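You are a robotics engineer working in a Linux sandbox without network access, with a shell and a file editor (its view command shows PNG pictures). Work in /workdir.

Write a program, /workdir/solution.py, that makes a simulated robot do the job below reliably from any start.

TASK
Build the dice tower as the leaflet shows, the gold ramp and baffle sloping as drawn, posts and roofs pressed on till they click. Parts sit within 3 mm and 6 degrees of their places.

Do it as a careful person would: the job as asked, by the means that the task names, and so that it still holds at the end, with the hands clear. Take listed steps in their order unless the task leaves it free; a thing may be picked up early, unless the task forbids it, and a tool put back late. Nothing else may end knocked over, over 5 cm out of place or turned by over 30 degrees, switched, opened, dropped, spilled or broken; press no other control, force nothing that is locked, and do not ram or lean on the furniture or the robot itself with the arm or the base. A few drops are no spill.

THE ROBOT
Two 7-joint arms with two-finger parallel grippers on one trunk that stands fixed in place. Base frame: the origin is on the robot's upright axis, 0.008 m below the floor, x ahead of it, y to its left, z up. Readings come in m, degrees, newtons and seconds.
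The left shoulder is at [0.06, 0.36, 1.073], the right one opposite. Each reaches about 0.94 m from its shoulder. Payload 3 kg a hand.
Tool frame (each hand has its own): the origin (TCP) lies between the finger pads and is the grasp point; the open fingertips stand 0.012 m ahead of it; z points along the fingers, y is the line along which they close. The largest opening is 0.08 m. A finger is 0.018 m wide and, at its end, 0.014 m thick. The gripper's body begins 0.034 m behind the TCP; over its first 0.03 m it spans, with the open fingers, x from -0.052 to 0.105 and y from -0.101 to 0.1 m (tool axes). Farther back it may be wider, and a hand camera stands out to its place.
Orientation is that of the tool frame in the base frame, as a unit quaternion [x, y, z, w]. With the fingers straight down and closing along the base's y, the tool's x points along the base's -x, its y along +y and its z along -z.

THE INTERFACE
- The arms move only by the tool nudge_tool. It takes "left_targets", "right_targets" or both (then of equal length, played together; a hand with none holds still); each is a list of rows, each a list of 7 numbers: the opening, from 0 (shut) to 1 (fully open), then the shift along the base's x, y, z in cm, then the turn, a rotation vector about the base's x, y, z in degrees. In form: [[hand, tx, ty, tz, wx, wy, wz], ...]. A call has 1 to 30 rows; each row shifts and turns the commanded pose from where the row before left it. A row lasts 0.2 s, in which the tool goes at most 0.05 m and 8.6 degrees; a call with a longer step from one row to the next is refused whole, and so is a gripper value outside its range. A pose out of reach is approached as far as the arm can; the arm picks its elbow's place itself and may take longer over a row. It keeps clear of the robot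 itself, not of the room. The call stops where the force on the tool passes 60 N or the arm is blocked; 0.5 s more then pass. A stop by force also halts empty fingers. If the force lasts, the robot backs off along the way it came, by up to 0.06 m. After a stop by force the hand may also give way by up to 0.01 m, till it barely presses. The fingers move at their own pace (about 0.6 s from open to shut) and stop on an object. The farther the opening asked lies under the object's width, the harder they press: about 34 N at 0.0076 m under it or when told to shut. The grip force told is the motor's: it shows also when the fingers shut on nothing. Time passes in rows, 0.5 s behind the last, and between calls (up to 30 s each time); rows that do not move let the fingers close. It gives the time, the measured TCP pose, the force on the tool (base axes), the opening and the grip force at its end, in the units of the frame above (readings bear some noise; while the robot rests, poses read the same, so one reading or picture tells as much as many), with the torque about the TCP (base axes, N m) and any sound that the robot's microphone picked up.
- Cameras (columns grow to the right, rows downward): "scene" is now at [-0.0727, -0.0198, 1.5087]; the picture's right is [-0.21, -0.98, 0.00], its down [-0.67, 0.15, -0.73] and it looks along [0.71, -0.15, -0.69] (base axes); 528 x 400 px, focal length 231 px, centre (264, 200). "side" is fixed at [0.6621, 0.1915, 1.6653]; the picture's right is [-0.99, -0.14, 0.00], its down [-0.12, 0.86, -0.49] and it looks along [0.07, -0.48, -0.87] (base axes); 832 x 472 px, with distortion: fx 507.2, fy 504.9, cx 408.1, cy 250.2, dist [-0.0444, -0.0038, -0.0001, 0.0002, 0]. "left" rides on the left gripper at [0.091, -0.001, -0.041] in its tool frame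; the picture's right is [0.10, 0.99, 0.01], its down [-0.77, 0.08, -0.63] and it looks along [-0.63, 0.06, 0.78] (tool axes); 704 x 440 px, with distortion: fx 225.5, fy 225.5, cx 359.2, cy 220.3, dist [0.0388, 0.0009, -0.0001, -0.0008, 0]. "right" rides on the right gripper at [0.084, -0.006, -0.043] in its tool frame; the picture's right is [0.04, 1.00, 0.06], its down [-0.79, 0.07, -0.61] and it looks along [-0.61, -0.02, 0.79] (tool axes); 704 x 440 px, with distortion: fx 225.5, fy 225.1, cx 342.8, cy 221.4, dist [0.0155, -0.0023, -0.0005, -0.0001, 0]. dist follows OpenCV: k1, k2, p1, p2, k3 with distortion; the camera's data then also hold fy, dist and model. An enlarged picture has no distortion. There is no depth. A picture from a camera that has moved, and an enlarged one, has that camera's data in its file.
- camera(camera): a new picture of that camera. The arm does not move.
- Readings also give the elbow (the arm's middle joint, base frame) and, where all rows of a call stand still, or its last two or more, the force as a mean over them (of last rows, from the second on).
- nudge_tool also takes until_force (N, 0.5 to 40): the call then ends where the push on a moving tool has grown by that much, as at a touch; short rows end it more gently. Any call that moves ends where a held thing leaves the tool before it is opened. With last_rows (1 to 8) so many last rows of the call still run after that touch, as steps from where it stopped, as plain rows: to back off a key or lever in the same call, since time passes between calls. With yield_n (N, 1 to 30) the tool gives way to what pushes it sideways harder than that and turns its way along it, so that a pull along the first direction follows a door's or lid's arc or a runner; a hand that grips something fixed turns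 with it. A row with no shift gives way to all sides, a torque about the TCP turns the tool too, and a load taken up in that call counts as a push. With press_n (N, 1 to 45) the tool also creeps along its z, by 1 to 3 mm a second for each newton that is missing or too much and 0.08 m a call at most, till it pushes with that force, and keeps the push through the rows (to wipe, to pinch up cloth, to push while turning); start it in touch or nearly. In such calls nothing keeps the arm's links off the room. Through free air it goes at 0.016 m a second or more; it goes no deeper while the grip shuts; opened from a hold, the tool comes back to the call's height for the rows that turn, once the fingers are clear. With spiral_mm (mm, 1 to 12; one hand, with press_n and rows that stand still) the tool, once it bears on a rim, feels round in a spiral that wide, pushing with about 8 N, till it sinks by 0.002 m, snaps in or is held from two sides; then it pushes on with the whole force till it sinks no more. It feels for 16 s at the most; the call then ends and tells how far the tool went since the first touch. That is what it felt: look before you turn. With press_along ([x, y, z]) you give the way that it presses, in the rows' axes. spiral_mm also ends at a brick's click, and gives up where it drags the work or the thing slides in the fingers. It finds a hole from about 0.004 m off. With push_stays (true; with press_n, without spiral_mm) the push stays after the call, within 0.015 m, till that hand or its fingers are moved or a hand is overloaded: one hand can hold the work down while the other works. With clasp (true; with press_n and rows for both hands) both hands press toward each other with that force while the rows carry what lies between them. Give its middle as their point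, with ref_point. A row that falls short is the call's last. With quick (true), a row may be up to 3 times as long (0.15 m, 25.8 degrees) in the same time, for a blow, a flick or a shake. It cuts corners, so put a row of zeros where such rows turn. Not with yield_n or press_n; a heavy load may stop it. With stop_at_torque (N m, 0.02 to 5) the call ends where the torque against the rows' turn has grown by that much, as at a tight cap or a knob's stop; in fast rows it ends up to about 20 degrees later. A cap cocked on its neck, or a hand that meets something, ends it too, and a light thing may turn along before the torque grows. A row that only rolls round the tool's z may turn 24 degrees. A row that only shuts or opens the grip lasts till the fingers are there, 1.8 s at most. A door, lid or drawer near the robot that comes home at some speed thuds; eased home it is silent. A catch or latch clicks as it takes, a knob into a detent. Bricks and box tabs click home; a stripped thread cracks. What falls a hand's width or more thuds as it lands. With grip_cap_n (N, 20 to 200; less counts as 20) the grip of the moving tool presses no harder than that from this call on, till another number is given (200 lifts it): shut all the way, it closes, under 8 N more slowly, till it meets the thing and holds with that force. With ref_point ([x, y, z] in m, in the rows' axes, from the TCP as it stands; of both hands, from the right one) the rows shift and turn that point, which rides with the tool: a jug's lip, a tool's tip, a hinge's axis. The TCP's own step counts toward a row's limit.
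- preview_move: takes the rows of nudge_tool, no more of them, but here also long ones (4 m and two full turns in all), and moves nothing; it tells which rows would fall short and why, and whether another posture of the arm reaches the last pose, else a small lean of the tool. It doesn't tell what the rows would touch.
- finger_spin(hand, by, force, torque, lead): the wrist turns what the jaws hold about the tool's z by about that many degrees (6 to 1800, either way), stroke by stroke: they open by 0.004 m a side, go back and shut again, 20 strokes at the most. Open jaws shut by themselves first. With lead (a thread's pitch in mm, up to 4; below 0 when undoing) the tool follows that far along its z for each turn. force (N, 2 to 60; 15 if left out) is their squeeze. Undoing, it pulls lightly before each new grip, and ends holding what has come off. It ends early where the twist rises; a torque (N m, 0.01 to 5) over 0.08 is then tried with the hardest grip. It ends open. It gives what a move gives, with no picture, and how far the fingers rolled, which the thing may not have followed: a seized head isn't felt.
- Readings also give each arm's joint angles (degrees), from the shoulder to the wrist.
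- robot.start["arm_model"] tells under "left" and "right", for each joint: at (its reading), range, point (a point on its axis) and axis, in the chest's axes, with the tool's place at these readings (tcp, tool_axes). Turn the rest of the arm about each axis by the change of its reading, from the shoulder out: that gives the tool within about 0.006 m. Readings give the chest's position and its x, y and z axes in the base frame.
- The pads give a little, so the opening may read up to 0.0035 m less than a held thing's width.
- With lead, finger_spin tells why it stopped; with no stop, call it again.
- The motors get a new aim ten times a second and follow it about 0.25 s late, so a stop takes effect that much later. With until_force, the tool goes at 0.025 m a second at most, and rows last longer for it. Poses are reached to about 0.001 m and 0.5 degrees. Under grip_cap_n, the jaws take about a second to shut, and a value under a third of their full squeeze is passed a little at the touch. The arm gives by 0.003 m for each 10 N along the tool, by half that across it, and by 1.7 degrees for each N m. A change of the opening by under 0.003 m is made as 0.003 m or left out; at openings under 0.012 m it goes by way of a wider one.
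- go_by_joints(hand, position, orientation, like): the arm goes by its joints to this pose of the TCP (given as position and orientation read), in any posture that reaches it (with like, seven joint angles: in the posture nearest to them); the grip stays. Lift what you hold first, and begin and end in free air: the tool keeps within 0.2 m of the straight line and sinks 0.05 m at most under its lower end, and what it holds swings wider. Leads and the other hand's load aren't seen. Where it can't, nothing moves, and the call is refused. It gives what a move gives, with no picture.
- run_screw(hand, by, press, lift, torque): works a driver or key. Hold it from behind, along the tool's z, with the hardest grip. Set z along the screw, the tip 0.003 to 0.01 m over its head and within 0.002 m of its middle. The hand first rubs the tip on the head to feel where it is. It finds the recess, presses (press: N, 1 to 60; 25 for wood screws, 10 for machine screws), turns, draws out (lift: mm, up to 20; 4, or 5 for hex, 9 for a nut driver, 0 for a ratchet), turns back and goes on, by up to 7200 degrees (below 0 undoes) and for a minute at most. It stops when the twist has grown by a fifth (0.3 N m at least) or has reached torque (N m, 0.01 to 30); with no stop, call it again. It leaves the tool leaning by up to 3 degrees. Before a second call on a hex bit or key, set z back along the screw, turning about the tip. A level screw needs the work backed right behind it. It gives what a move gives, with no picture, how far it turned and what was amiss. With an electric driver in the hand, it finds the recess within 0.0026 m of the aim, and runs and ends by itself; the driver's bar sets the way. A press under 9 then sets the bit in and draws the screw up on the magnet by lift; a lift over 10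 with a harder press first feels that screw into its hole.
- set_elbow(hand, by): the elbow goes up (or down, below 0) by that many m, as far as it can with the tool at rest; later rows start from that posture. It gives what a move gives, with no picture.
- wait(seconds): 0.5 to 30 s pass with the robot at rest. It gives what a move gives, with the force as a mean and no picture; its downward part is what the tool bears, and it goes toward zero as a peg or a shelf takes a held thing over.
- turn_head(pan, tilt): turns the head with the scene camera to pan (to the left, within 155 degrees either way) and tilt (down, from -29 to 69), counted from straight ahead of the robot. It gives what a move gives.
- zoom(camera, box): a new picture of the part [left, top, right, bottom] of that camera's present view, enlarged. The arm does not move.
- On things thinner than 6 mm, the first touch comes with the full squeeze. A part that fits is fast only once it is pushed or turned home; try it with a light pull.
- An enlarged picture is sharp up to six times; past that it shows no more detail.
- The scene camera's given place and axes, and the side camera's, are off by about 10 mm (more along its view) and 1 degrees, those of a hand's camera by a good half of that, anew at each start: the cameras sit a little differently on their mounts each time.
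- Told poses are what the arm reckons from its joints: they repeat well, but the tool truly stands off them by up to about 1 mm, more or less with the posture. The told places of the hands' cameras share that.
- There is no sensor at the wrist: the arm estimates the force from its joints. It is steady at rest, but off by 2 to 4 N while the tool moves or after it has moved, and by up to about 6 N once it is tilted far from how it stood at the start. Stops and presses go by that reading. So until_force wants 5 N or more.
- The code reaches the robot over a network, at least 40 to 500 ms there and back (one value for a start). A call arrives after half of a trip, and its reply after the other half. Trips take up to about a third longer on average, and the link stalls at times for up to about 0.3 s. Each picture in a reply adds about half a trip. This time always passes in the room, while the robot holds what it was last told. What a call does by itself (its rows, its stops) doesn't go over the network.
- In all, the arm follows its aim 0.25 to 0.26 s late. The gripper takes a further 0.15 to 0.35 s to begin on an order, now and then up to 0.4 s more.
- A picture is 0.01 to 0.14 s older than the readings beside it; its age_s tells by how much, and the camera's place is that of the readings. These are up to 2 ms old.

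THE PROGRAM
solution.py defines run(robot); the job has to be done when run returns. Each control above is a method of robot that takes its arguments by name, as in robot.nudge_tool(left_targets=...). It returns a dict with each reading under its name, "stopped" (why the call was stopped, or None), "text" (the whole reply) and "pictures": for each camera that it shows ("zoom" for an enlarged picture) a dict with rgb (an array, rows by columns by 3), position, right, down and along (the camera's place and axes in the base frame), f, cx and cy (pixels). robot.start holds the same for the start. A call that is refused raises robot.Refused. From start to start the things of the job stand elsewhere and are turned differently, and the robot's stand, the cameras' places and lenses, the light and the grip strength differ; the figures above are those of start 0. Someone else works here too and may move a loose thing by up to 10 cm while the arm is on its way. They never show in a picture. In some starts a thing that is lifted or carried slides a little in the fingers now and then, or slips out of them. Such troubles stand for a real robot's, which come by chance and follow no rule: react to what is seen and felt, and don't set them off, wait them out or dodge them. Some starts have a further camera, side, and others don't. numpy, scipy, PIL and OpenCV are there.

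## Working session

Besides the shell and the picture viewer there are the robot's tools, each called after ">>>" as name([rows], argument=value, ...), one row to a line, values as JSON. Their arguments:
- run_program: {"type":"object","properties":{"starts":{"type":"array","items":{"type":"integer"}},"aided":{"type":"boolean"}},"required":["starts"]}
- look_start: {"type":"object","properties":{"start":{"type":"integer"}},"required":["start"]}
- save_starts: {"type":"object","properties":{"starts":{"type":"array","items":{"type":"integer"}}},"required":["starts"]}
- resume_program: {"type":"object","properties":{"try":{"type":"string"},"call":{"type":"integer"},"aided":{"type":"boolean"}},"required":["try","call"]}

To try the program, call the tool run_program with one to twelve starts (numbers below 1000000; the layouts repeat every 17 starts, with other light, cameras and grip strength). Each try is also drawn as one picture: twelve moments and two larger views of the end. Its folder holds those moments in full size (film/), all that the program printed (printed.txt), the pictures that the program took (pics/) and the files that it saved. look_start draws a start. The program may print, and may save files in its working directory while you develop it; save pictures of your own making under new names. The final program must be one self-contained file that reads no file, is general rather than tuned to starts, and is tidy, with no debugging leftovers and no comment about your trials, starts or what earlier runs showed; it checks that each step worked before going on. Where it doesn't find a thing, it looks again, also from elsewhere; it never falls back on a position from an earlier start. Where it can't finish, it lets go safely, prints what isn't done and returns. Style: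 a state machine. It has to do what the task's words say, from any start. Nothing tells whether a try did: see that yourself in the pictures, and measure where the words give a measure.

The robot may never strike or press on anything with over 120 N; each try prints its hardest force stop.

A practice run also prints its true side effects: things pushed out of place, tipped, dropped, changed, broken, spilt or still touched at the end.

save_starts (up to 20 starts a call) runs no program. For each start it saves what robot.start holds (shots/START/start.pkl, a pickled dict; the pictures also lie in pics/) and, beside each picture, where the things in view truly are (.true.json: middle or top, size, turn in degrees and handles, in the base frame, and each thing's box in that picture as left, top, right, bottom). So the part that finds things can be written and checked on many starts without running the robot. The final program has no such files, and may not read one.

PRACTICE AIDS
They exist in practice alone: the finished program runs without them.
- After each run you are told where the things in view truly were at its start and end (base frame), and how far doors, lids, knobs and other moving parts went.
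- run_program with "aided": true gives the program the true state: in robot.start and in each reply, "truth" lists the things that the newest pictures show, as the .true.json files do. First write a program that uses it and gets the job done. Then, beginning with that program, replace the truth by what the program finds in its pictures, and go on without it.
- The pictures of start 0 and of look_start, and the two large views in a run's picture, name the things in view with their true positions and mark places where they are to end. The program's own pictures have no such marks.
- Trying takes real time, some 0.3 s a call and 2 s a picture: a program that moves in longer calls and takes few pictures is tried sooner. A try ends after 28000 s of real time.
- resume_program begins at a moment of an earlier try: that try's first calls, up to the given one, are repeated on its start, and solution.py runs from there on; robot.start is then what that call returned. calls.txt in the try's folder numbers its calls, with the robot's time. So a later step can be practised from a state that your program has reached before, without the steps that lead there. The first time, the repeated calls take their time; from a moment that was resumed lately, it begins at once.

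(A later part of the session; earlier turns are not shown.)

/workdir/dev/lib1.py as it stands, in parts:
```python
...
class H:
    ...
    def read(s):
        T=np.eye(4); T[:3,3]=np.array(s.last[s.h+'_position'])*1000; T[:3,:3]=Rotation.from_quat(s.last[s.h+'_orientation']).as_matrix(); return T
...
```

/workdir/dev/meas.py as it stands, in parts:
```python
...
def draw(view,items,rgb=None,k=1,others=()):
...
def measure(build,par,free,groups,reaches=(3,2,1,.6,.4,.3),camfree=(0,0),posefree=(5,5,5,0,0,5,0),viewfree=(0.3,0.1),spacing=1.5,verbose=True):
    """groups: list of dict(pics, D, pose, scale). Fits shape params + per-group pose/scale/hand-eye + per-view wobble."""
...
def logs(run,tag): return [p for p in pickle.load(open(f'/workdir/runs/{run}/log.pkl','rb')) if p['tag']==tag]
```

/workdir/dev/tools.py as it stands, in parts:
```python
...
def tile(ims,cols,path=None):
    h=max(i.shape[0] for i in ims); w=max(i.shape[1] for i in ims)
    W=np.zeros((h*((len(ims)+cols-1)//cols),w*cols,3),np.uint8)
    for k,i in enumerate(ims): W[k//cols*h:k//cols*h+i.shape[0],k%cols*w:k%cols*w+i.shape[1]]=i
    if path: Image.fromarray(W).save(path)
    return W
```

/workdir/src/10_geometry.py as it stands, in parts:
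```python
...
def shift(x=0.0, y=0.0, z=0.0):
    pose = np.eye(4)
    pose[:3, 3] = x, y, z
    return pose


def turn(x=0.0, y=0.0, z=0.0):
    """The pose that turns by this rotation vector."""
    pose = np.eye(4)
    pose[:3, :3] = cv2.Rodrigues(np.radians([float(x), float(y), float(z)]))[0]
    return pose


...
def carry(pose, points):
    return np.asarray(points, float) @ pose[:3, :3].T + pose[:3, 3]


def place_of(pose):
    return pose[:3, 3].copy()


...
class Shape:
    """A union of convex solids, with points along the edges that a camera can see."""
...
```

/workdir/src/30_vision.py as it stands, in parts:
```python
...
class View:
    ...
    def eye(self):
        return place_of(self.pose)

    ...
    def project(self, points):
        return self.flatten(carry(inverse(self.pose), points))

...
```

View /workdir/v/a.png

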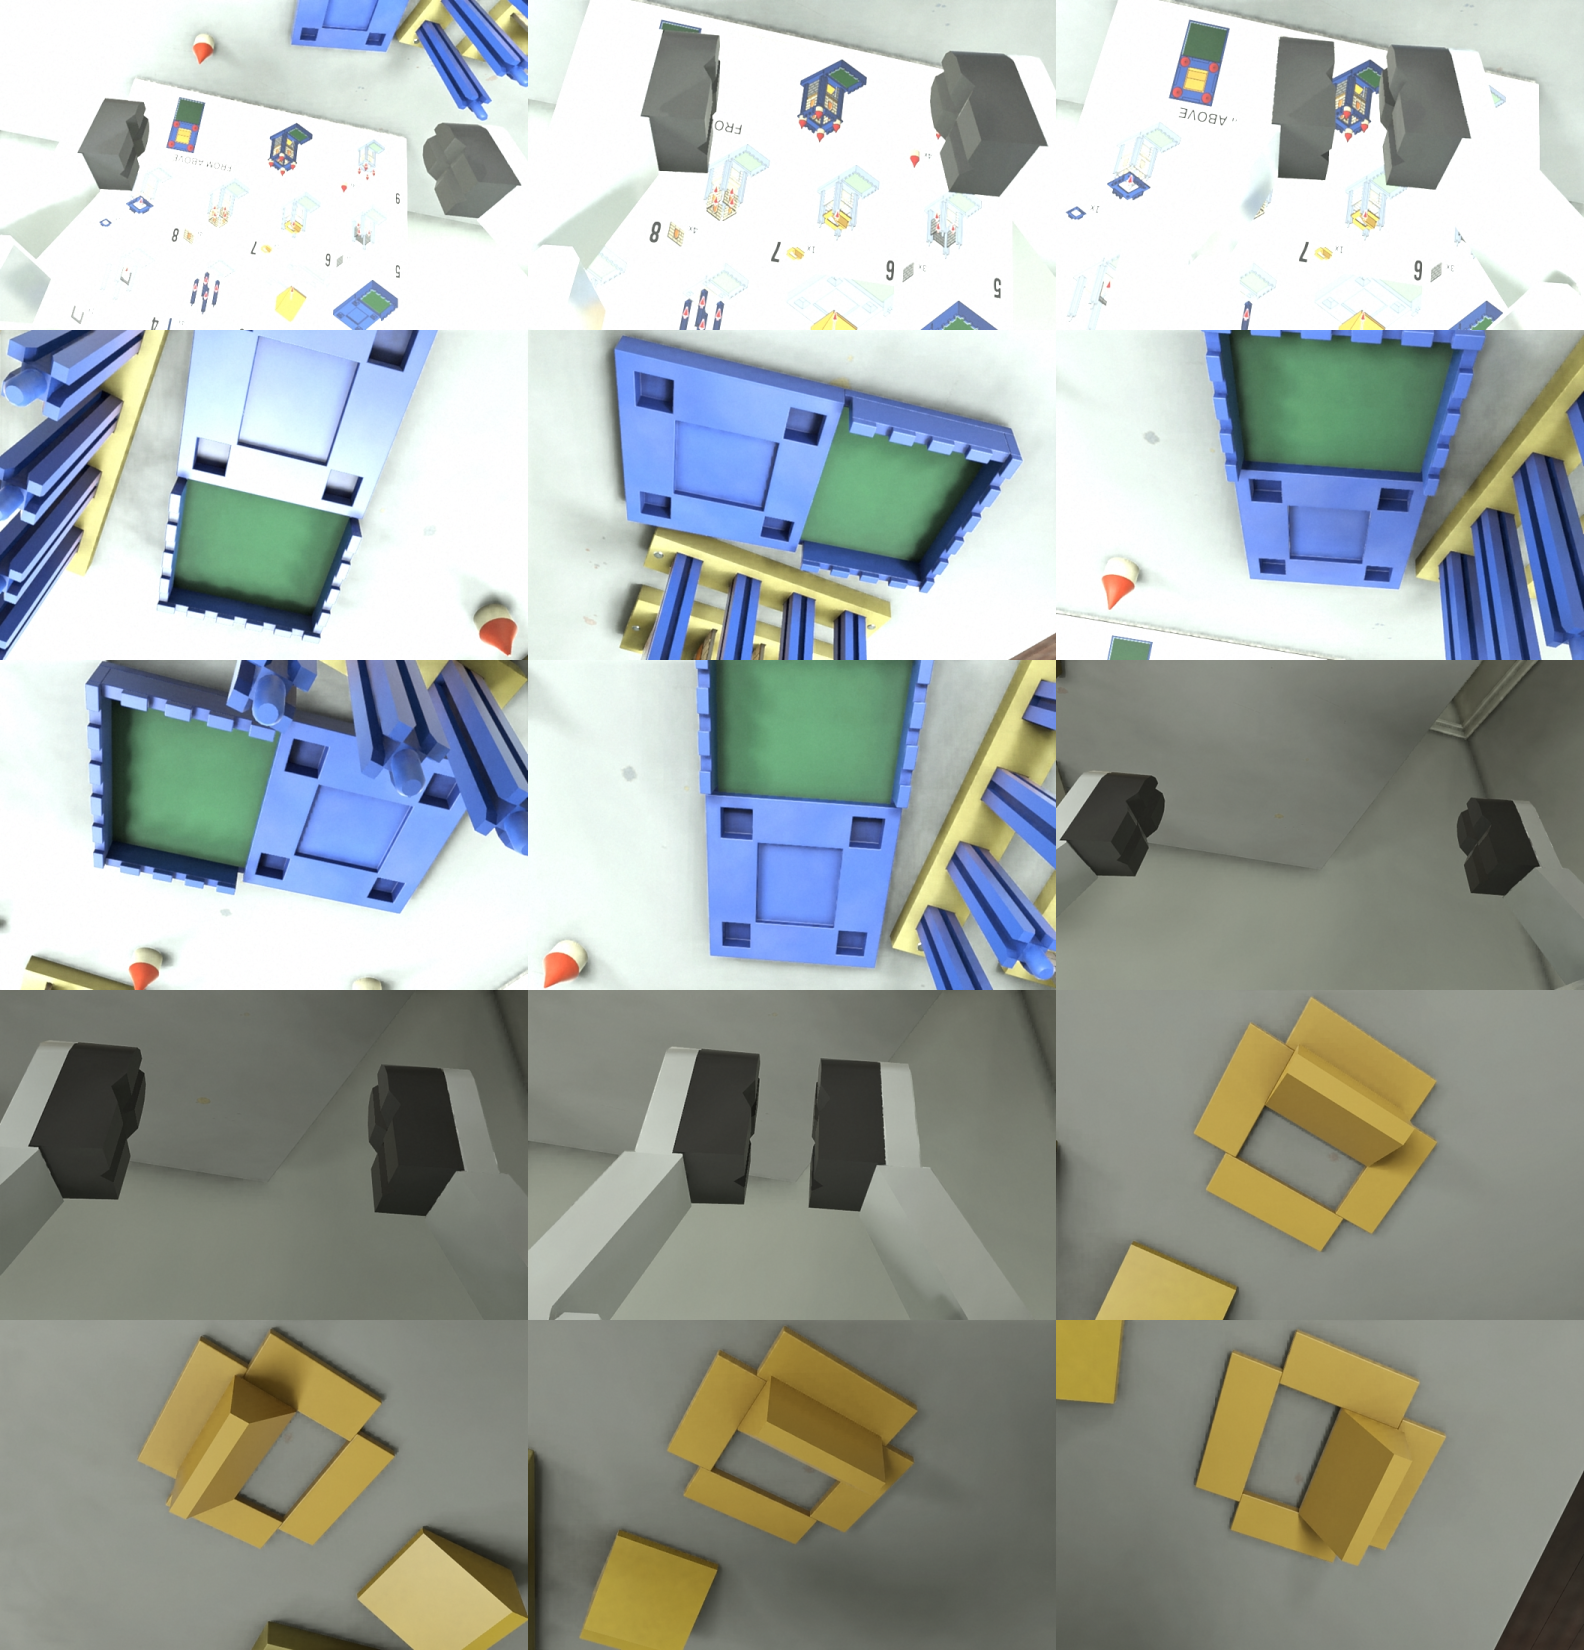

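View /workdir/start0/pics/000_side.png

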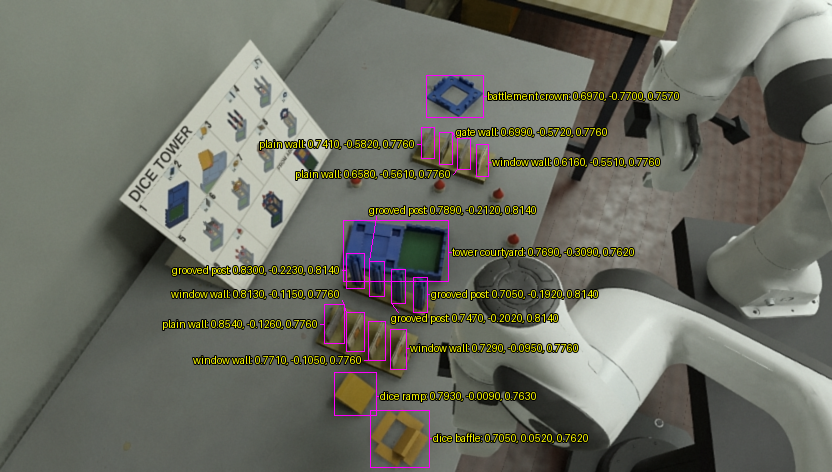

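```bash
cd /workdir && cat dev/meas.py dev/m2.py dev/lib2.py; cat dev/m3.py | head -80; cat summ2.py
```

```text
import sys; sys.path.insert(0,'/workdir/dev')
from tools import *
globals().update(load_src(30))
from scipy.spatial import cKDTree
np.set_printoptions(suppress=True,precision=2,linewidth=200)
def draw(view,items,rgb=None,k=1,others=()):
    im=np.clip(view.image,0,255).astype(np.uint8) if rgb is None else rgb.copy()
    im=cv2.resize(im,None,fx=k,fy=k,interpolation=cv2.INTER_CUBIC)
    for shape,pose in items:
        i=visible_edges(shape,pose,view,others)
        for u in (view.project(carry(pose,shape.points[i]))+.5)*k-.5:
            im[int(round(u[1])),int(round(u[0]))]=(255,0,0) 
            if k>1: cv2.circle(im,(int(round(u[0])),int(round(u[1]))),1,(255,0,0),-1)
    return im
def measure(build,par,free,groups,reaches=(3,2,1,.6,.4,.3),camfree=(0,0),posefree=(5,5,5,0,0,5,0),viewfree=(0.3,0.1),spacing=1.5,verbose=True):
    """groups: list of dict(pics, D, pose, scale). Fits shape params + per-group pose/scale/hand-eye + per-view wobble."""
    par=dict(par)
    for g in groups:
        if 'views' not in g: g['views']=[View(p,told(p)@g['D']) for p in g['pics']]
        g.setdefault('wob',np.zeros((len(g['pics']),6))); g.setdefault('scale',1.)
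    for reach in reaches:
        S=Shape(*build(**par),spacing=spacing); dP=[]
        for k in free:
            q=dict(par); q[k]+=.004; S2=Shape(*build(**q),spacing=spacing); d,i=cKDTree(S2.points).query(S.points)
            dP.append(np.where(d[:,None]<.03,(S2.points[i]-S.points)/.004,0))
        n=len(free)+sum(13+6*len(g['pics']) for g in groups)
        sig=np.zeros(n); cur=np.zeros(n); sig[:len(free)]=1; o=len(free); J=[];E=[];W=[];SP=[]
        for g in groups:
            sig[o:o+7]=g.get('posefree',posefree); sig[o+7:o+10]=camfree[0]; sig[o+10:o+13]=camfree[1]; g['o']=o
            for vi,(p,v) in enumerate(zip(g['pics'],g['views'])):
                w=g['wob'][vi]; oo=o+13+6*vi; sig[oo:oo+3]=viewfree[0]; sig[oo+3:oo+6]=viewfree[1]; cur[oo:oo+6]=w
                def cam(x):
                    c=place_of(g['pose']); ww=w+x[13:19]
                    return shift(*(c+ww[:3]))@turn(*ww[3:])@shift(*-c)@told(p)@g['D']@shift(*x[7:10])@turn(*x[10:13])
                def obj(x): return shift(*x[:3])@g['pose']@turn(*x[3:6])@np.diag([g['scale']+x[6]/100]*3+[1])
                z=np.zeros(19); v.pose=cam(z); T=inverse(cam(z))@obj(z)
                i=visible_edges(S,obj(z),v,g['others'](p) if 'others' in g else ())
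                if 'keep' in g: i=i[g['keep'](S.points[i])]
                if len(i)<3: continue
                px,nm=pixels_and_normals(v,T,S.points[i],S.tangents[i]); span=max(2,reach*v.focal/carry(T,S.points[i])[:,2].mean())
                off,found=v.edges_near(px,nm,span); j=np.zeros((len(i),n))
                for k in range(len(free)): j[:,k]=((v.flatten(carry(T,S.points[i]+.01*dP[k][i]))-px)*nm).sum(1)*100
                for k in range(19):
                    x=z.copy(); x[k]=.01
                    j[:,o+k if k<13 else oo+k-13]=((v.flatten(carry(inverse(cam(x))@obj(x),S.points[i]))-px)*nm).sum(1)*100
                J.append(j/span);E.append(off/span);W.append(found);SP.append(np.full(len(i),span))
            o+=13+6*len(g['pics'])
        J=np.vstack(J);E=np.concatenate(E);F=np.concatenate(W);SP=np.concatenate(SP); fr=sig>0; J=J[:,fr]; st=np.zeros(fr.sum())
        for width in (.8,.5,.35,.3):
            w=8*F/(1+((E-J@st)/width)**2)**2
            st=np.linalg.solve((J.T*w)@J+np.diag(sig[fr]**-2.),(J.T*w)@E-cur[fr]/sig[fr]**2)
        x=np.zeros(n); x[fr]=st; r=((E-J@st)*SP)[F]
        for k,name in enumerate(free): par[name]+=x[k]
        for g in groups:
            o=g['o']; g['pose']=shift(*x[o:o+3])@g['pose']@turn(*x[o+3:o+6]); g['scale']+=x[o+6]/100; g['D']=g['D']@shift(*x[o+7:o+10])@turn(*x[o+10:o+13])
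            g['wob']+=x[o+13:o+13+6*len(g['pics'])].reshape(-1,6)
    if verbose:
        print('found %.2f medabs %.2f'%(F.mean(),np.median(abs(r))),{k:round(float(v),2) for k,v in par.items()})
        for g in groups: print(' pose',place_of(g['pose']),'yaw %.2f tilt %.2f scale %.4f'%(yaw_of(g['pose']),tilt_of(g['pose']),g['scale']),'D',place_of(g['D']),turn_between(np.eye(4),g['D']),'wob rms',np.sqrt((g['wob']**2).mean(0)))
    return par
def show(build,par,g,idx,path='v/a.png',cols=2,k=1,spacing=1.5):
    S=Shape(*build(**par),scale=g.get('scale',1),spacing=spacing)
    tile([draw(g['views'][i] if 'views' in g else View(g['pics'][i],told(g['pics'][i])@g['D']),[(S,g['pose'])],g['pics'][i]['rgb'],k) for i in idx],cols,path)
def logs(run,tag): return [p for p in pickle.load(open(f'/workdir/runs/{run}/log.pkl','rb')) if p['tag']==tag]
from meas import *
from m_court import court
par=dict(h=56,c=38,s=9.3,px=27.5,py=25.5,x0=-146,x1=-58,t=6,zw=10,zm=14,zf=-10,zb=-16,mw=12,m0=-58,mp=20)
_,DP=pickle.load(open('dev/court.pkl','rb'))
P=[[load_pic(f'runs/005_start0/pics/{n}_zoom') for n in ['005','008','012','016','020','024','028']],logs('007_start17','court'),logs('007_start34','court')]
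G=[dict(pics=p,D=d,pose=f,scale=.982) for p,(d,f) in zip(P,DP)]
measure(court,par,[],G,camfree=(5,.5),posefree=(5,5,5,1,1,5,0),reaches=(1,.6),spacing=3,verbose=False)
for g in G: g['scale']=.977
par=measure(court,par,[k for k in par if k not in('c',)],G,camfree=(5,.5),posefree=(5,5,5,1,1,5,0),reaches=(1,.6,.4,.3),spacing=2.5)
pickle.dump([(g['D'],g['pose']) for g in G],open('dev/court2.pkl','wb'))
S=Shape(*court(**par),scale=.977)
ims=[draw(G[1]['views'][7],[(S,G[1]['pose'])],P[1][7]['rgb'])]
ims+=[p['rgb'] for p in logs('007_start17','post')[1:4]+logs('007_start17','postfull')+logs('007_start17','roof')[2:3]+[logs('007_start17','wall')[i] for i in (1,3)]+logs('007_start17','gate')]
tile(ims,3,'v/a.png')
def rectm(x,y,a,b,z): return outline([(x-a,y-b,z),(x+a,y-b,z),(x+a,y+b,z),(x-a,y+b,z)])
def court(h=56,c=38,s=9.3,px=27.5,py=25.5,x0=-146,x1=-58,t=6,zw=10,zm=14,zf=-10,zb=-14,mw=12,m0=-58,mp=20):
    so=[box(-h,h,-h,h,zb,0),box(x0,-h,-h,h,zb,zf),box(x0,x0+t,-h,h,zb,zw)]
    for sg in(-1,1):
        so.append(box(x0,x1,sg*h,sg*(h-t),zb,zw))
        for k in range(4): so.append(box(m0-k*mp-mw,m0-k*mp,sg*h,sg*(h-t),zw,zm))
    for k in range(6):
        y=-h+k*(2*h-mw)/5; so.append(box(x0,x0+t,y,y+mw,zw,zm))
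    mk=rectm(0,0,px,py,0)
    for a in(-c,c):
        for b in(-c,c): mk+=rectm(a,b,s,s,0)
    return so,mk
def fit1(S,pose,v,reaches=(4,3,2,1,.5,.3),spread=(5,5,1,.1,.1,5)):
    for k in range(2):
        i=visible_edges(S,pose,v); f=lambda x,p=pose:shift(*x[:3])@p@turn(*x[3:])
        x,m=adjust([(v,S.points[i],S.tangents[i],lambda x:inverse(v.pose)@f(x))],spread,reaches); pose=f(x)
    print('fit',place_of(pose).round(2),round(yaw_of(pose),2),m[0].mean().round(2)); return pose
from meas import *
from m_court import rectm
DP=pickle.load(open('dev/court2.pkl','rb'))
def old(ns): return [load_pic(f'runs/005_start0/pics/{n}_zoom') for n in ns]
def groups(ns,tags,pose):
    return [dict(pics=p,D=d[0],pose=pose,scale=.977) for p,d in zip([old(ns),sum([logs('007_start17',t) for t in tags],[]),sum([logs('007_start34',t) for t in tags],[])],DP) if p]
def post(h,g,g2,zs,zc,a,a2,r,r2,zt,zp):
    rib=np.vstack([box(g,h,g,h,20,zc),box(g2,h,g2,h,zs,zs)])
    return four_ways([rib])+[np.vstack([box(-a,a,-a,a,20,zc),box(-a2,a2,-a2,a2,zs,zs)]),np.vstack([ring(r,zs),ring(r,zp),ring(r2,zt)])],[]
def wall(w,t,H,cw,ch,t2,bw,row,j1,j2):
    so=[np.vstack([box(-t,t,-w,w,12,H-ch),box(-t2,t2,cw-w,w-cw,H,H)])]; mk=[]
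    for x in(-t,t):
        for k in (1,2,3): mk+=outline([(x,-bw,H-k*row),(x,-12,H-k*row)],False)+outline([(x,bw,H-k*row),(x,12,H-k*row)],False)
        for s in(-1,1): mk+=outline([(x,s*bw,14),(x,s*bw,H-ch)],False)+outline([(x,s*j1,H-row),(x,s*j1,H-ch)],False)+outline([(x,s*j2,H-row),(x,s*j2,H-2*row)],False)
    return so,mk
def crown(h,t,o,c,r,a,b,l,zw,zm,mw):
    so=four_ways([box(o,h,-h,h,0,t),box(a,b,-l,l,t,zw),box(a,b,-l,mw-l,zw,zm),box(a,b,l-mw,l,zw,zm),box(a,b,-mw/2,mw/2,zw,zm)])
    return so,sum([outline(q) for q in four_ways([ring(r,t,c,c)])],[])
def rack(l,w,h,b): return [box(-l,l,-w,w,b,h)],[]
if __name__=='__main__':
    ims=[]
    def add(b,par,g,idx):
        S=Shape(*b(**par),scale=.977,spacing=.7)
        for i in idx: ims.append(draw(g['views'][i],[(S,g['pose'])],g['pics'][i]['rgb']))
    G=groups(['032','035','039','043'],['post','postfull'],shift(705,-192,752)@turn(z=-14.3))
    par=dict(h=9,g=2.4,g2=3.9,zs=115,zc=111.5,a=4.3,a2=3,r=3.5,r2=2,zt=129,zp=126)
    par=measure(post,par,[k for k in par if k!='zt'],G,reaches=(2,1.5,1,.6,.4,.3,.2)); add(post,par,G[1],[3]);add(post,par,G[0],[1])
    G=groups([],['wall'],shift(616,-551,752)@turn(z=-14.3))
    par=dict(w=33.3,t=2,H=50,cw=1.5,ch=3,t2=.8,bw=31,row=10,j1=10.4,j2=20.8)
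    par=measure(wall,par,[k for k in par if k!='H'],G,reaches=(1.5,1,.6,.4,.3,.2),posefree=(5,5,5,1,3,3,0)); add(wall,par,G[0],[1,3])
    G=groups(['047','050','054'],['crown'],shift(697,-770,748)@turn(z=-31))
    par=dict(h=52,t=4,o=26,c=38,r=4.2,a=45,b=51,l=22,zw=13,zm=19,mw=10)
    par=measure(crown,par,[k for k in par if k!='zm'],G); add(crown,par,G[0],[1])
    G=groups(['058','061','065'],['rack'],shift(678.5,-566.5,748)@turn(z=-14))
    par=measure(rack,dict(l=92,w=42,h=16,b=0),['l','w','h','b'],G,reaches=(6,4,3,2,1,.5),posefree=(5,5,0,0,0,3,0)); add(rack,par,G[1],[0])
    G=groups(['012','024'],['postfull'],shift(767.8,-207.3,748)@turn(z=-14))
    for g,r in zip(G[1:],['007_start17','007_start34']): g['pics']+=logs(r,'court')[7:8]+logs(r,'court')[:2]
    par=measure(rack,dict(l=92,w=18,h=16,b=0),['l','w','h','b'],G,reaches=(6,4,3,2,1,.5),posefree=(5,5,0,0,0,3,0))
    tile(ims,3,'v/a.png')
import json,pickle,glob,sys,numpy as np
def things(s):
    th={}
    for f in glob.glob(f'shots/{s}/pics/*.true.json'):
        for t in json.load(open(f))['things']:
            th[(t['name'],tuple(t.get('centre',t.get('top'))))]=t
    return list(th.values())
if __name__=='__main__':
  SL=np.array([.06,.36]);SR=np.array([.06,-.36])
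  for s in list(range(17))+[17,34,51,68,85,102,18,35,19,36]:
    st=pickle.load(open(f'shots/{s}/start.pkl','rb'))
    T=things(s)
    c=[t for t in T if 'court' in t['name']][0]
    a=np.radians(c['yaw']+90); tw=np.array(c['centre'][:2])+0.044*np.array([np.cos(a),np.sin(a)])
    d=lambda p:(np.linalg.norm(np.array(p[:2])-SL),np.linalg.norm(np.array(p[:2])-SR))
    f=lambda n:' '.join('%2.0f/%2.0f'%tuple(100*x for x in d(t['centre'])) for t in sorted([t for t in T if n in t['name']],key=lambda t:(t['centre'][1]>c['centre'][1],t['centre'][0])))
    print(s,c['centre'],c['yaw'],c['size'][1],'tower %.2f/%.2f'%d(tw),'| P',f('post'),'| W',f('wall'),'| r',f('ramp'),'| c',f('crown'), st['pictures']['left']['rgb'].shape[:2],st['pictures']['left']['f'],st['pictures']['scene']['f'])
```

```bash
cd /workdir && export OMP_NUM_THREADS=1 OPENBLAS_NUM_THREADS=1 && cat > dev/m4.py <<'EOF'
from meas import *
exec(open('dev/lib2.py').read())
G=[]
for r in (0,26,16):
    P=logs(f'010_start{r}','court'); t=[t for t in P[0]['truth'] if 'court' in t['name']][0]; print(t)
    sc=t['size'][0]/.112 if t['size'][0]<.15 else t['size'][0]/.202
    pose=shift(*np.array(t['centre'])*1000)@turn(z=t['yaw']+90)@shift(45*sc,0,1)
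    G.append(dict(pics=P,D=np.eye(4),pose=pose,scale=sc))
measure(court,{},[],G,camfree=(5,.5),posefree=(5,5,5,0,0,5,0),reaches=(10,8,6,5,4,3,2,1),spacing=3)
measure(court,{},[],G,camfree=(5,.5),posefree=(5,5,5,0,0,5,2),reaches=(2,1,.6,.4,.3),spacing=3)
pickle.dump([(g['D'],g['pose'],g['scale']) for g in G],open('dev/court3.pkl','wb'))
F=logs('010_start0','fingers')+logs('010_start26','fingers')+logs('010_start16','fingers')
tile([p['rgb'] for p in F[6:]],3,'v/a.png')
EOF
python3 dev/m4.py
```

```text
{'name': 'tower courtyard', 'centre': [0.769, -0.309, 0.762], 'size': [0.109, 0.197, 0.029], 'yaw': -90.0, 'tilt': 0, 'foot_top_z': [0.748, 0.777]}
{'name': 'tower courtyard', 'centre': [0.789, -0.15, 0.751], 'size': [0.112, 0.202, 0.03], 'yaw': -62.0, 'tilt': 0, 'foot_top_z': [0.736, 0.766]}
{'name': 'tower courtyard', 'centre': [0.716, -0.285, 0.76], 'size': [0.104, 0.187, 0.028], 'yaw': -101.0, 'tilt': 0, 'foot_top_z': [0.746, 0.774]}
found 0.74 medabs 0.24 {}
 pose [ 813.72 -308.79  763.33] yaw -0.55 tilt 0.00 scale 0.9732 D [-6.36  4.43  5.9 ] [ 0.1   0.16 -0.15] wob rms [0.08 0.09 0.29 0.09 0.06 0.05]
 pose [ 828.12 -127.82  764.4 ] yaw 27.28 tilt 0.00 scale 1.0000 D [  3.26   6.27 -11.78] [-1.54  0.18  0.71] wob rms [0.31 0.57 0.43 0.07 0.07 0.11]
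 pose [ 757.95 -293.96  761.52] yaw -11.52 tilt 0.00 scale 0.9286 D [ 3.82 -1.17 -9.19] [ 0.45  0.2  -0.21] wob rms [0.14 0.19 0.13 0.06 0.09 0.03]
found 0.75 medabs 0.21 {}
 pose [ 813.84 -308.79  763.31] yaw -0.55 tilt 0.00 scale 0.9758 D [-6.43  4.6   5.2 ] [ 0.1   0.17 -0.15] wob rms [0.08 0.08 0.3  0.1  0.07 0.06]
 pose [ 825.55 -128.87  763.26] yaw 28.55 tilt 0.00 scale 0.9264 D [ 5.7   6.06 12.45] [-0.49  0.01 -0.84] wob rms [0.47 1.12 0.66 0.08 0.11 0.06]
 pose [ 757.93 -293.89  761.5 ] yaw -11.43 tilt 0.00 scale 0.9277 D [ 3.6  -1.25 -8.91] [ 0.45  0.25 -0.27] wob rms [0.14 0.18 0.13 0.07 0.1  0.03]
```

View /workdir/v/a.png

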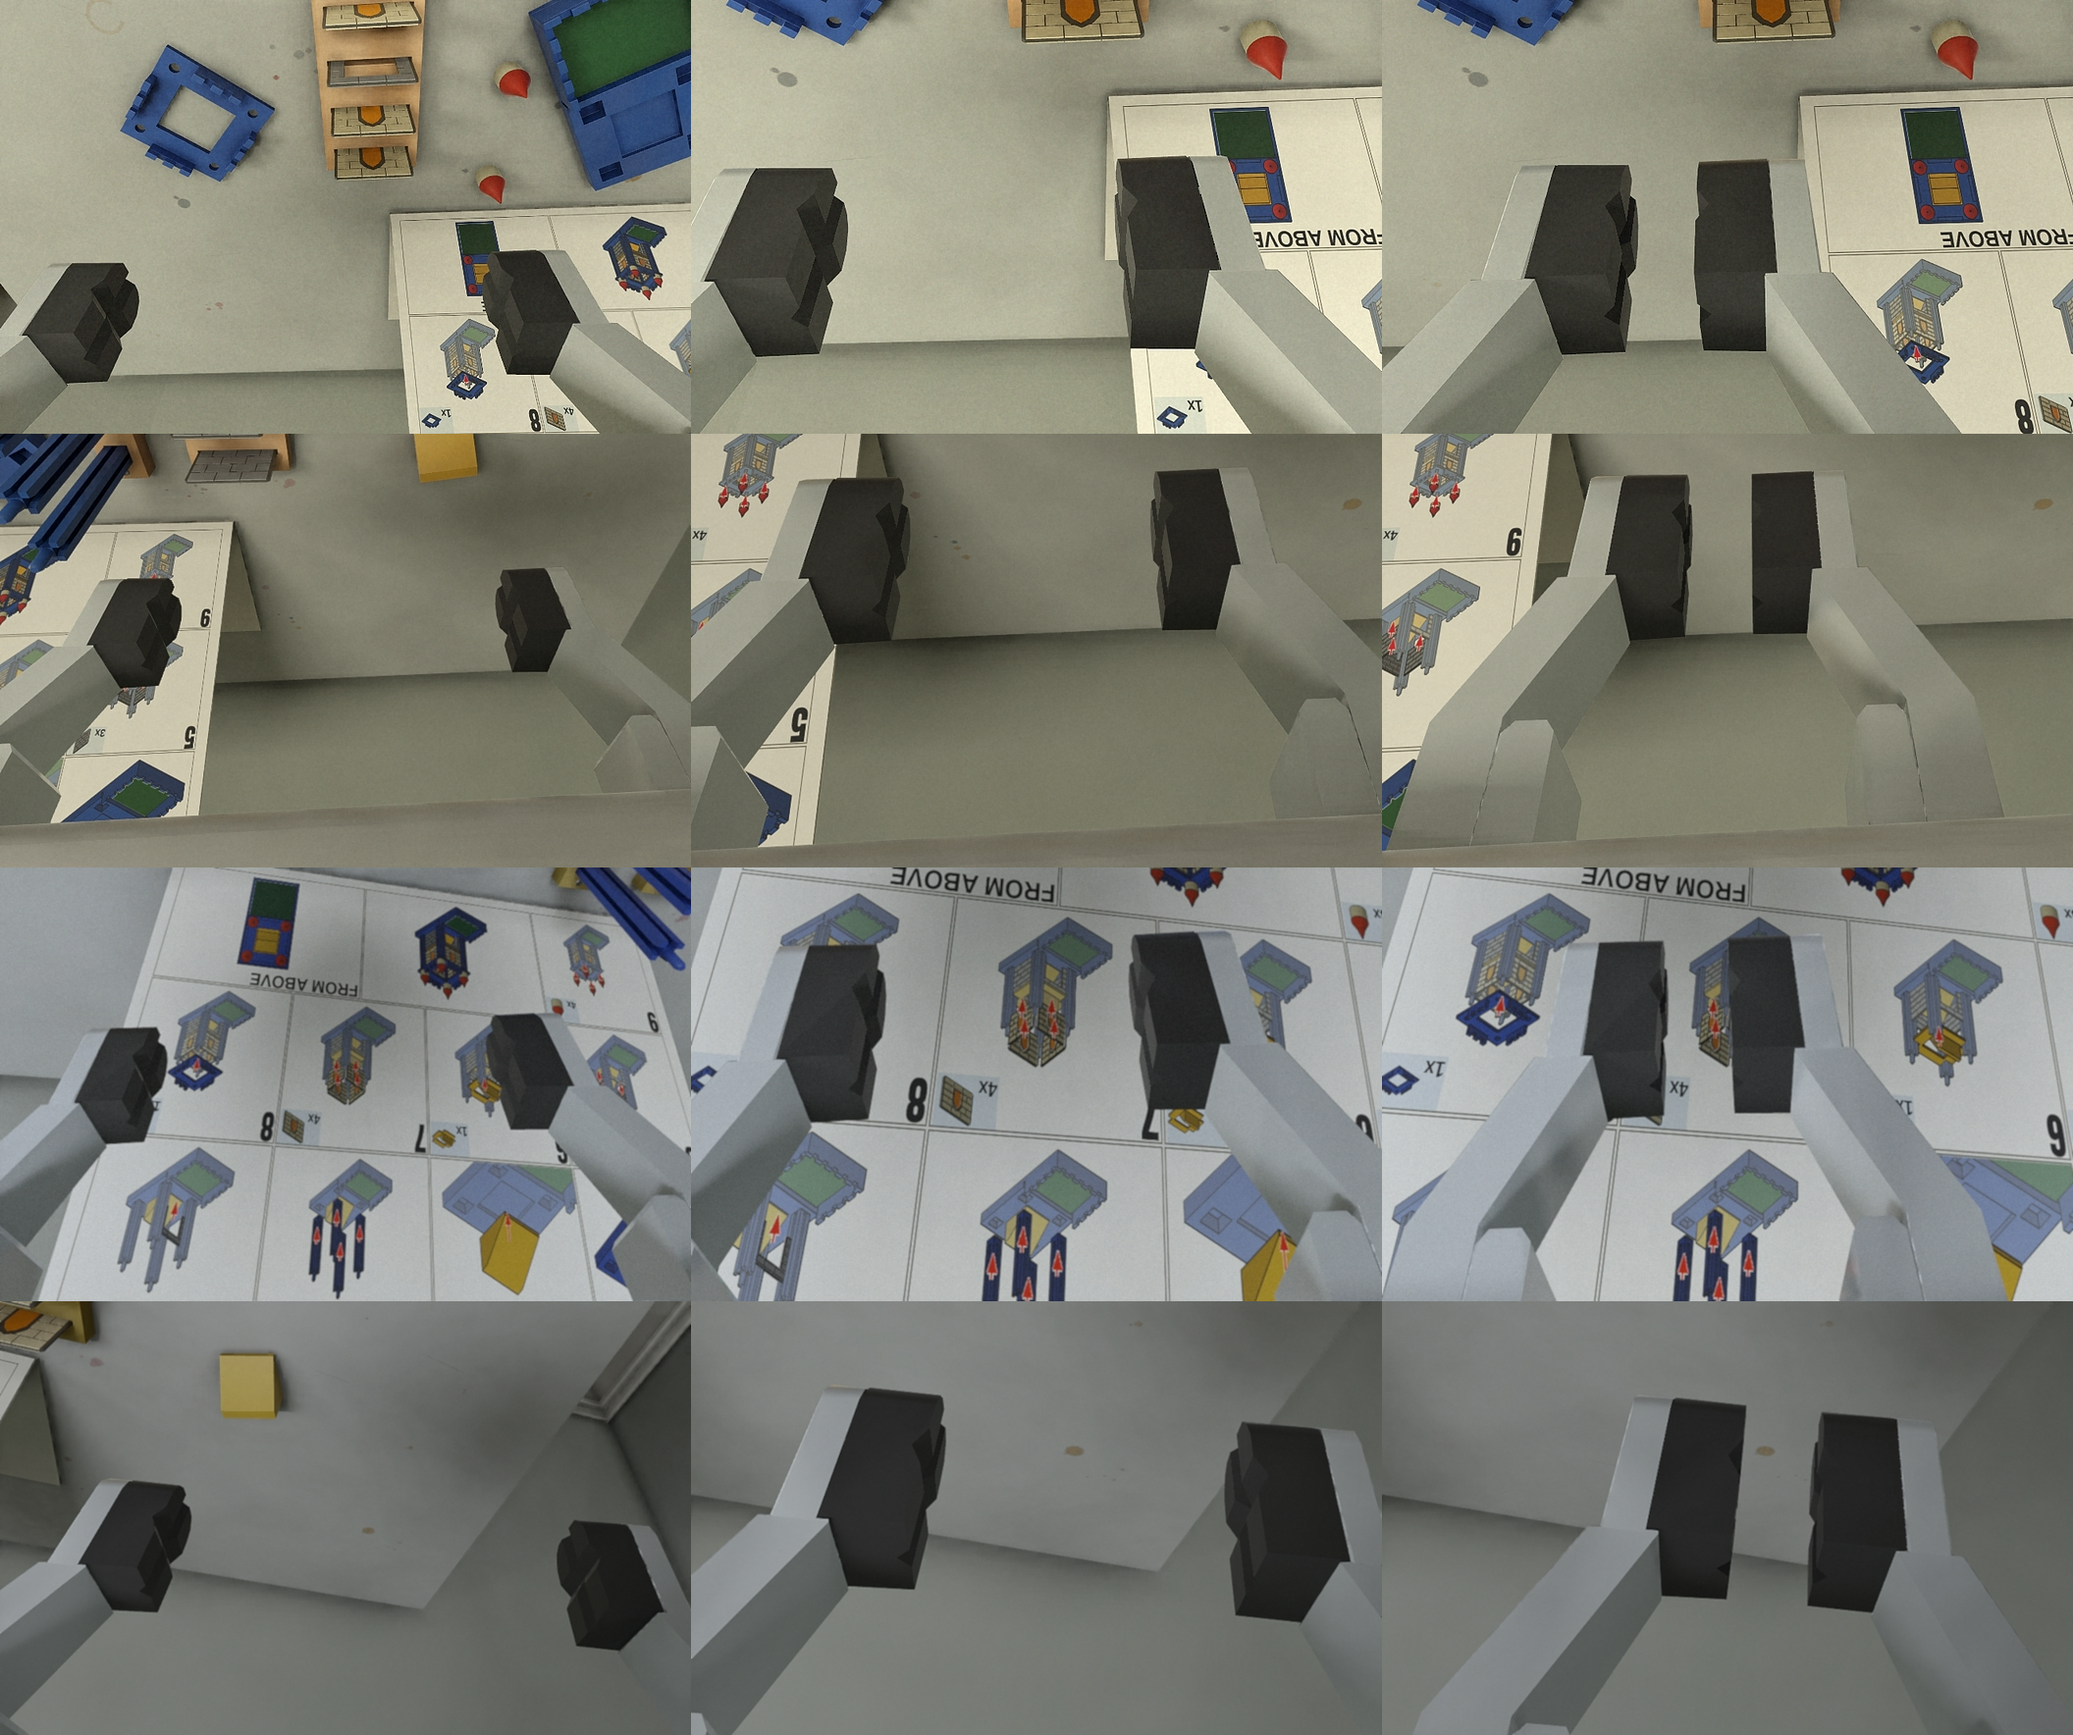

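```bash
cd /workdir && export OMP_NUM_THREADS=1 OPENBLAS_NUM_THREADS=1 && cat > dev/m5.py <<'EOF'
from meas import *
def pad(w=9,z0=-6,z1=12,r=5,t=9,gd=1.6,gw=2.6,gz=3):
    a=np.radians(np.arange(0,91,15)); arc=np.c_[w-r+r*np.cos(a),z1-r+r*np.sin(a)]
    def lay(pr,y): return np.array([(x,y,z) for x,z in pr])
    half=[(w,z0)]+list(map(tuple,arc)); full=half+[(-x,z) for x,z in half]
    so=[np.vstack([lay(full,gd),lay(full,t)])]
    for s in(-1,1):
        so.append(np.vstack([lay([(0,z0),(w,z0),(w,gz),(0,gz)],gd),lay([(gw,z0),(w,z0),(w,gz-gw),(gw,gz-gw)],0)])*[s,1,1])
        so.append(np.vstack([lay([(0,z1),(w,gz),(0,gz)]+list(map(tuple,arc)),gd),lay([(gw,z1),(w,gz+gw),(gw,gz+gw)]+list(map(tuple,arc)),0)])*[s,1,1])
    return so,[]
D3=pickle.load(open('dev/court3.pkl','rb')); D2=pickle.load(open('dev/court2.pkl','rb'))
G=[]
for run,D in (('010_start0',D3[0][0]),('010_start16',D3[2][0]),('008_start17',D2[1][0])):
    for p in logs(run,'fingers')[:3]:
        for s in (0,180):
            G.append(dict(pics=[p],D=D,pose=p['tool']@turn(z=s)@shift(y=p['width']/2),p0=p['tool']@turn(z=s)@shift(y=p['width']/2),tool=p['tool']))
par=dict(w=9,z0=-6,z1=12,r=5,t=9,gd=1.6,gw=2.6,gz=3)
par=measure(pad,par,[],G,posefree=(1,1,1,0,0,0,0),viewfree=(0,0),reaches=(1.5,1,.6),spacing=.5)
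par=measure(pad,par,['z0','r','t','gd','gw','gz'],G,posefree=(1,1,1,0,0,0,0),viewfree=(0,0),reaches=(1,.6,.4,.3,.2),spacing=.5,verbose=False)
print(par)
S=Shape(*pad(**par),spacing=.5); ims=[]
for g in G:
    print(round(g['pics'][0]['width'],1),g['tool'][:3,:3].T@(place_of(g['pose'])-place_of(g['p0'])))
    im=draw(g['views'][0],[(S,g['pose'])],g['pics'][0]['rgb'],2); u=(g['views'][0].project(carry(g['pose'],(0,4,3)))*2).astype(int)
    im=np.pad(im,((250,250),(250,250),(0,0))); ims.append(im[u[1]+10:u[1]+490,u[0]+60:u[0]+440])
tile(ims[6:16],5,'v/a.png')
EOF
python3 dev/m5.py | grep -v pose
```

```text
found 0.77 medabs 0.60 {'w': 9.0, 'z0': -6.0, 'z1': 12.0, 'r': 5.0, 't': 9.0, 'gd': 1.6, 'gw': 2.6, 'gz': 3.0}
{'w': 9, 'z0': np.float64(-6.01184733131417), 'z1': 12, 'r': np.float64(4.5194030442882225), 't': np.float64(8.841111008582681), 'gd': np.float64(1.5822572859800081), 'gw': np.float64(2.3496348478101385), 'gz': np.float64(3.106574711271374)}
80.1 [-2.82  1.92  1.13]
80.1 [-3.59 -0.64  1.66]
40.0 [-2.94  1.37  1.31]
40.0 [ 2.91  0.71 -1.59]
9.9 [-2.8   0.92  1.23]
9.9 [ 2.99 -0.07 -1.3 ]
80.1 [-4.28  1.6   2.02]
80.1 [-4.67 -1.17  1.98]
39.9 [-3.74  0.86  1.7 ]
39.9 [-5.23 -0.66  2.38]
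9.9 [ 3.79  0.36 -1.48]
9.9 [-4.43  0.02  1.94]
80.1 [-2.36  0.91  1.  ]
80.1 [-2.91 -1.55  1.19]
39.9 [-3.14  0.56  1.39]
39.9 [-2.54 -0.81  1.05]
10.1 [-2.38 -0.1   1.04]
10.1 [-3.8  -0.38  1.61]
```

View /workdir/v/a.png

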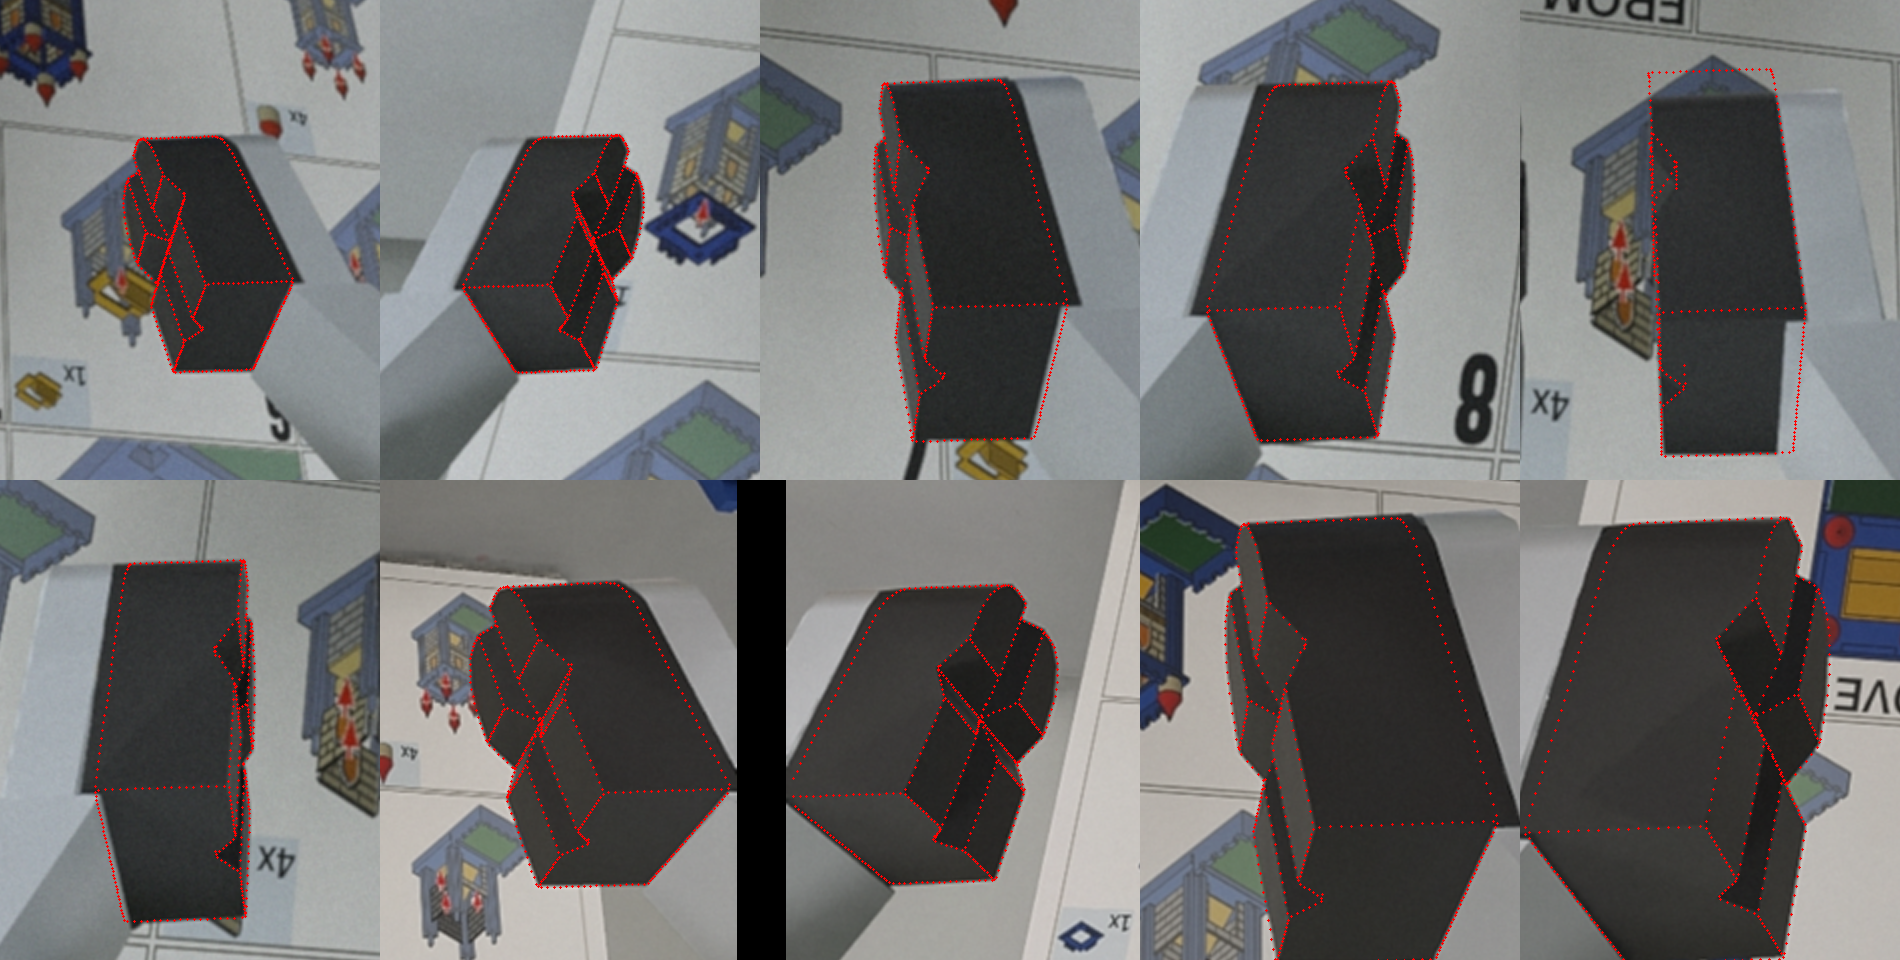

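```bash
cd /workdir && export OMP_NUM_THREADS=1 OPENBLAS_NUM_THREADS=1 && python3 - <<'EOF'
s=open('dev/m5.py').read()
s=s.replace("gw=2.6,gz=3):","gw=2.6,gz=3,y0=0,gd2=1.5,gw2=2.5):").replace("return so,[]","return [q+[0,y0,0] for q in so],[]")
s=s.replace(",tool=p['tool']))",",tool=p['tool'],keep=lambda P:~((P[:,2]<-5)&(P[:,1]>7))))")
a=s.index("par=dict("); b=s.index("print(par)")
s=s[:a]+"""par=dict(w=9,z0=-6,z1=12,r=4.5,t=9.5,gd=1.6,gw=2.4,gz=3,y0=0)
par=measure(pad,par,list(par),G,posefree=(.05,.1,.05,0,0,0,0),viewfree=(0,0),reaches=(1.2,1,.6,.4,.3,.2),spacing=.5,verbose=False)
"""+s[b:]
open('dev/m5.py','w').write(s)
EOF
python3 dev/m5.py | grep -v pose
```

```text
{'w': np.float64(8.66882089135624), 'z0': np.float64(-5.971371933911143), 'z1': np.float64(11.361468538882864), 'r': np.float64(4.332437121470141), 't': np.float64(9.44096357571116), 'gd': np.float64(1.5202583304202888), 'gw': np.float64(2.259201494413157), 'gz': np.float64(2.7986192968278445), 'y0': np.float64(-0.14236921791446855)}
80.1 [-0.07  0.2  -0.17]
80.1 [-0.2   0.44 -0.03]
40.0 [ 0.03  0.3  -0.15]
40.0 [-0.12  0.32 -0.06]
9.9 [ 0.03  0.44 -0.15]
9.9 [-0.14  0.12 -0.07]
80.1 [-0.06  0.14  0.02]
80.1 [-0.26  0.71 -0.04]
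39.9 [-0.05  0.37 -0.  ]
39.9 [-0.16  0.43 -0.05]
9.9 [-0.12  0.47 -0.04]
9.9 [-0.18  0.27 -0.07]
80.1 [ 0.22 -0.02  0.15]
80.1 [ 0.17 -0.04  0.11]
39.9 [0.27 0.11 0.15]
39.9 [ 0.22 -0.13  0.12]
10.1 [0.23 0.05 0.13]
10.1 [ 0.17 -0.07  0.14]
```

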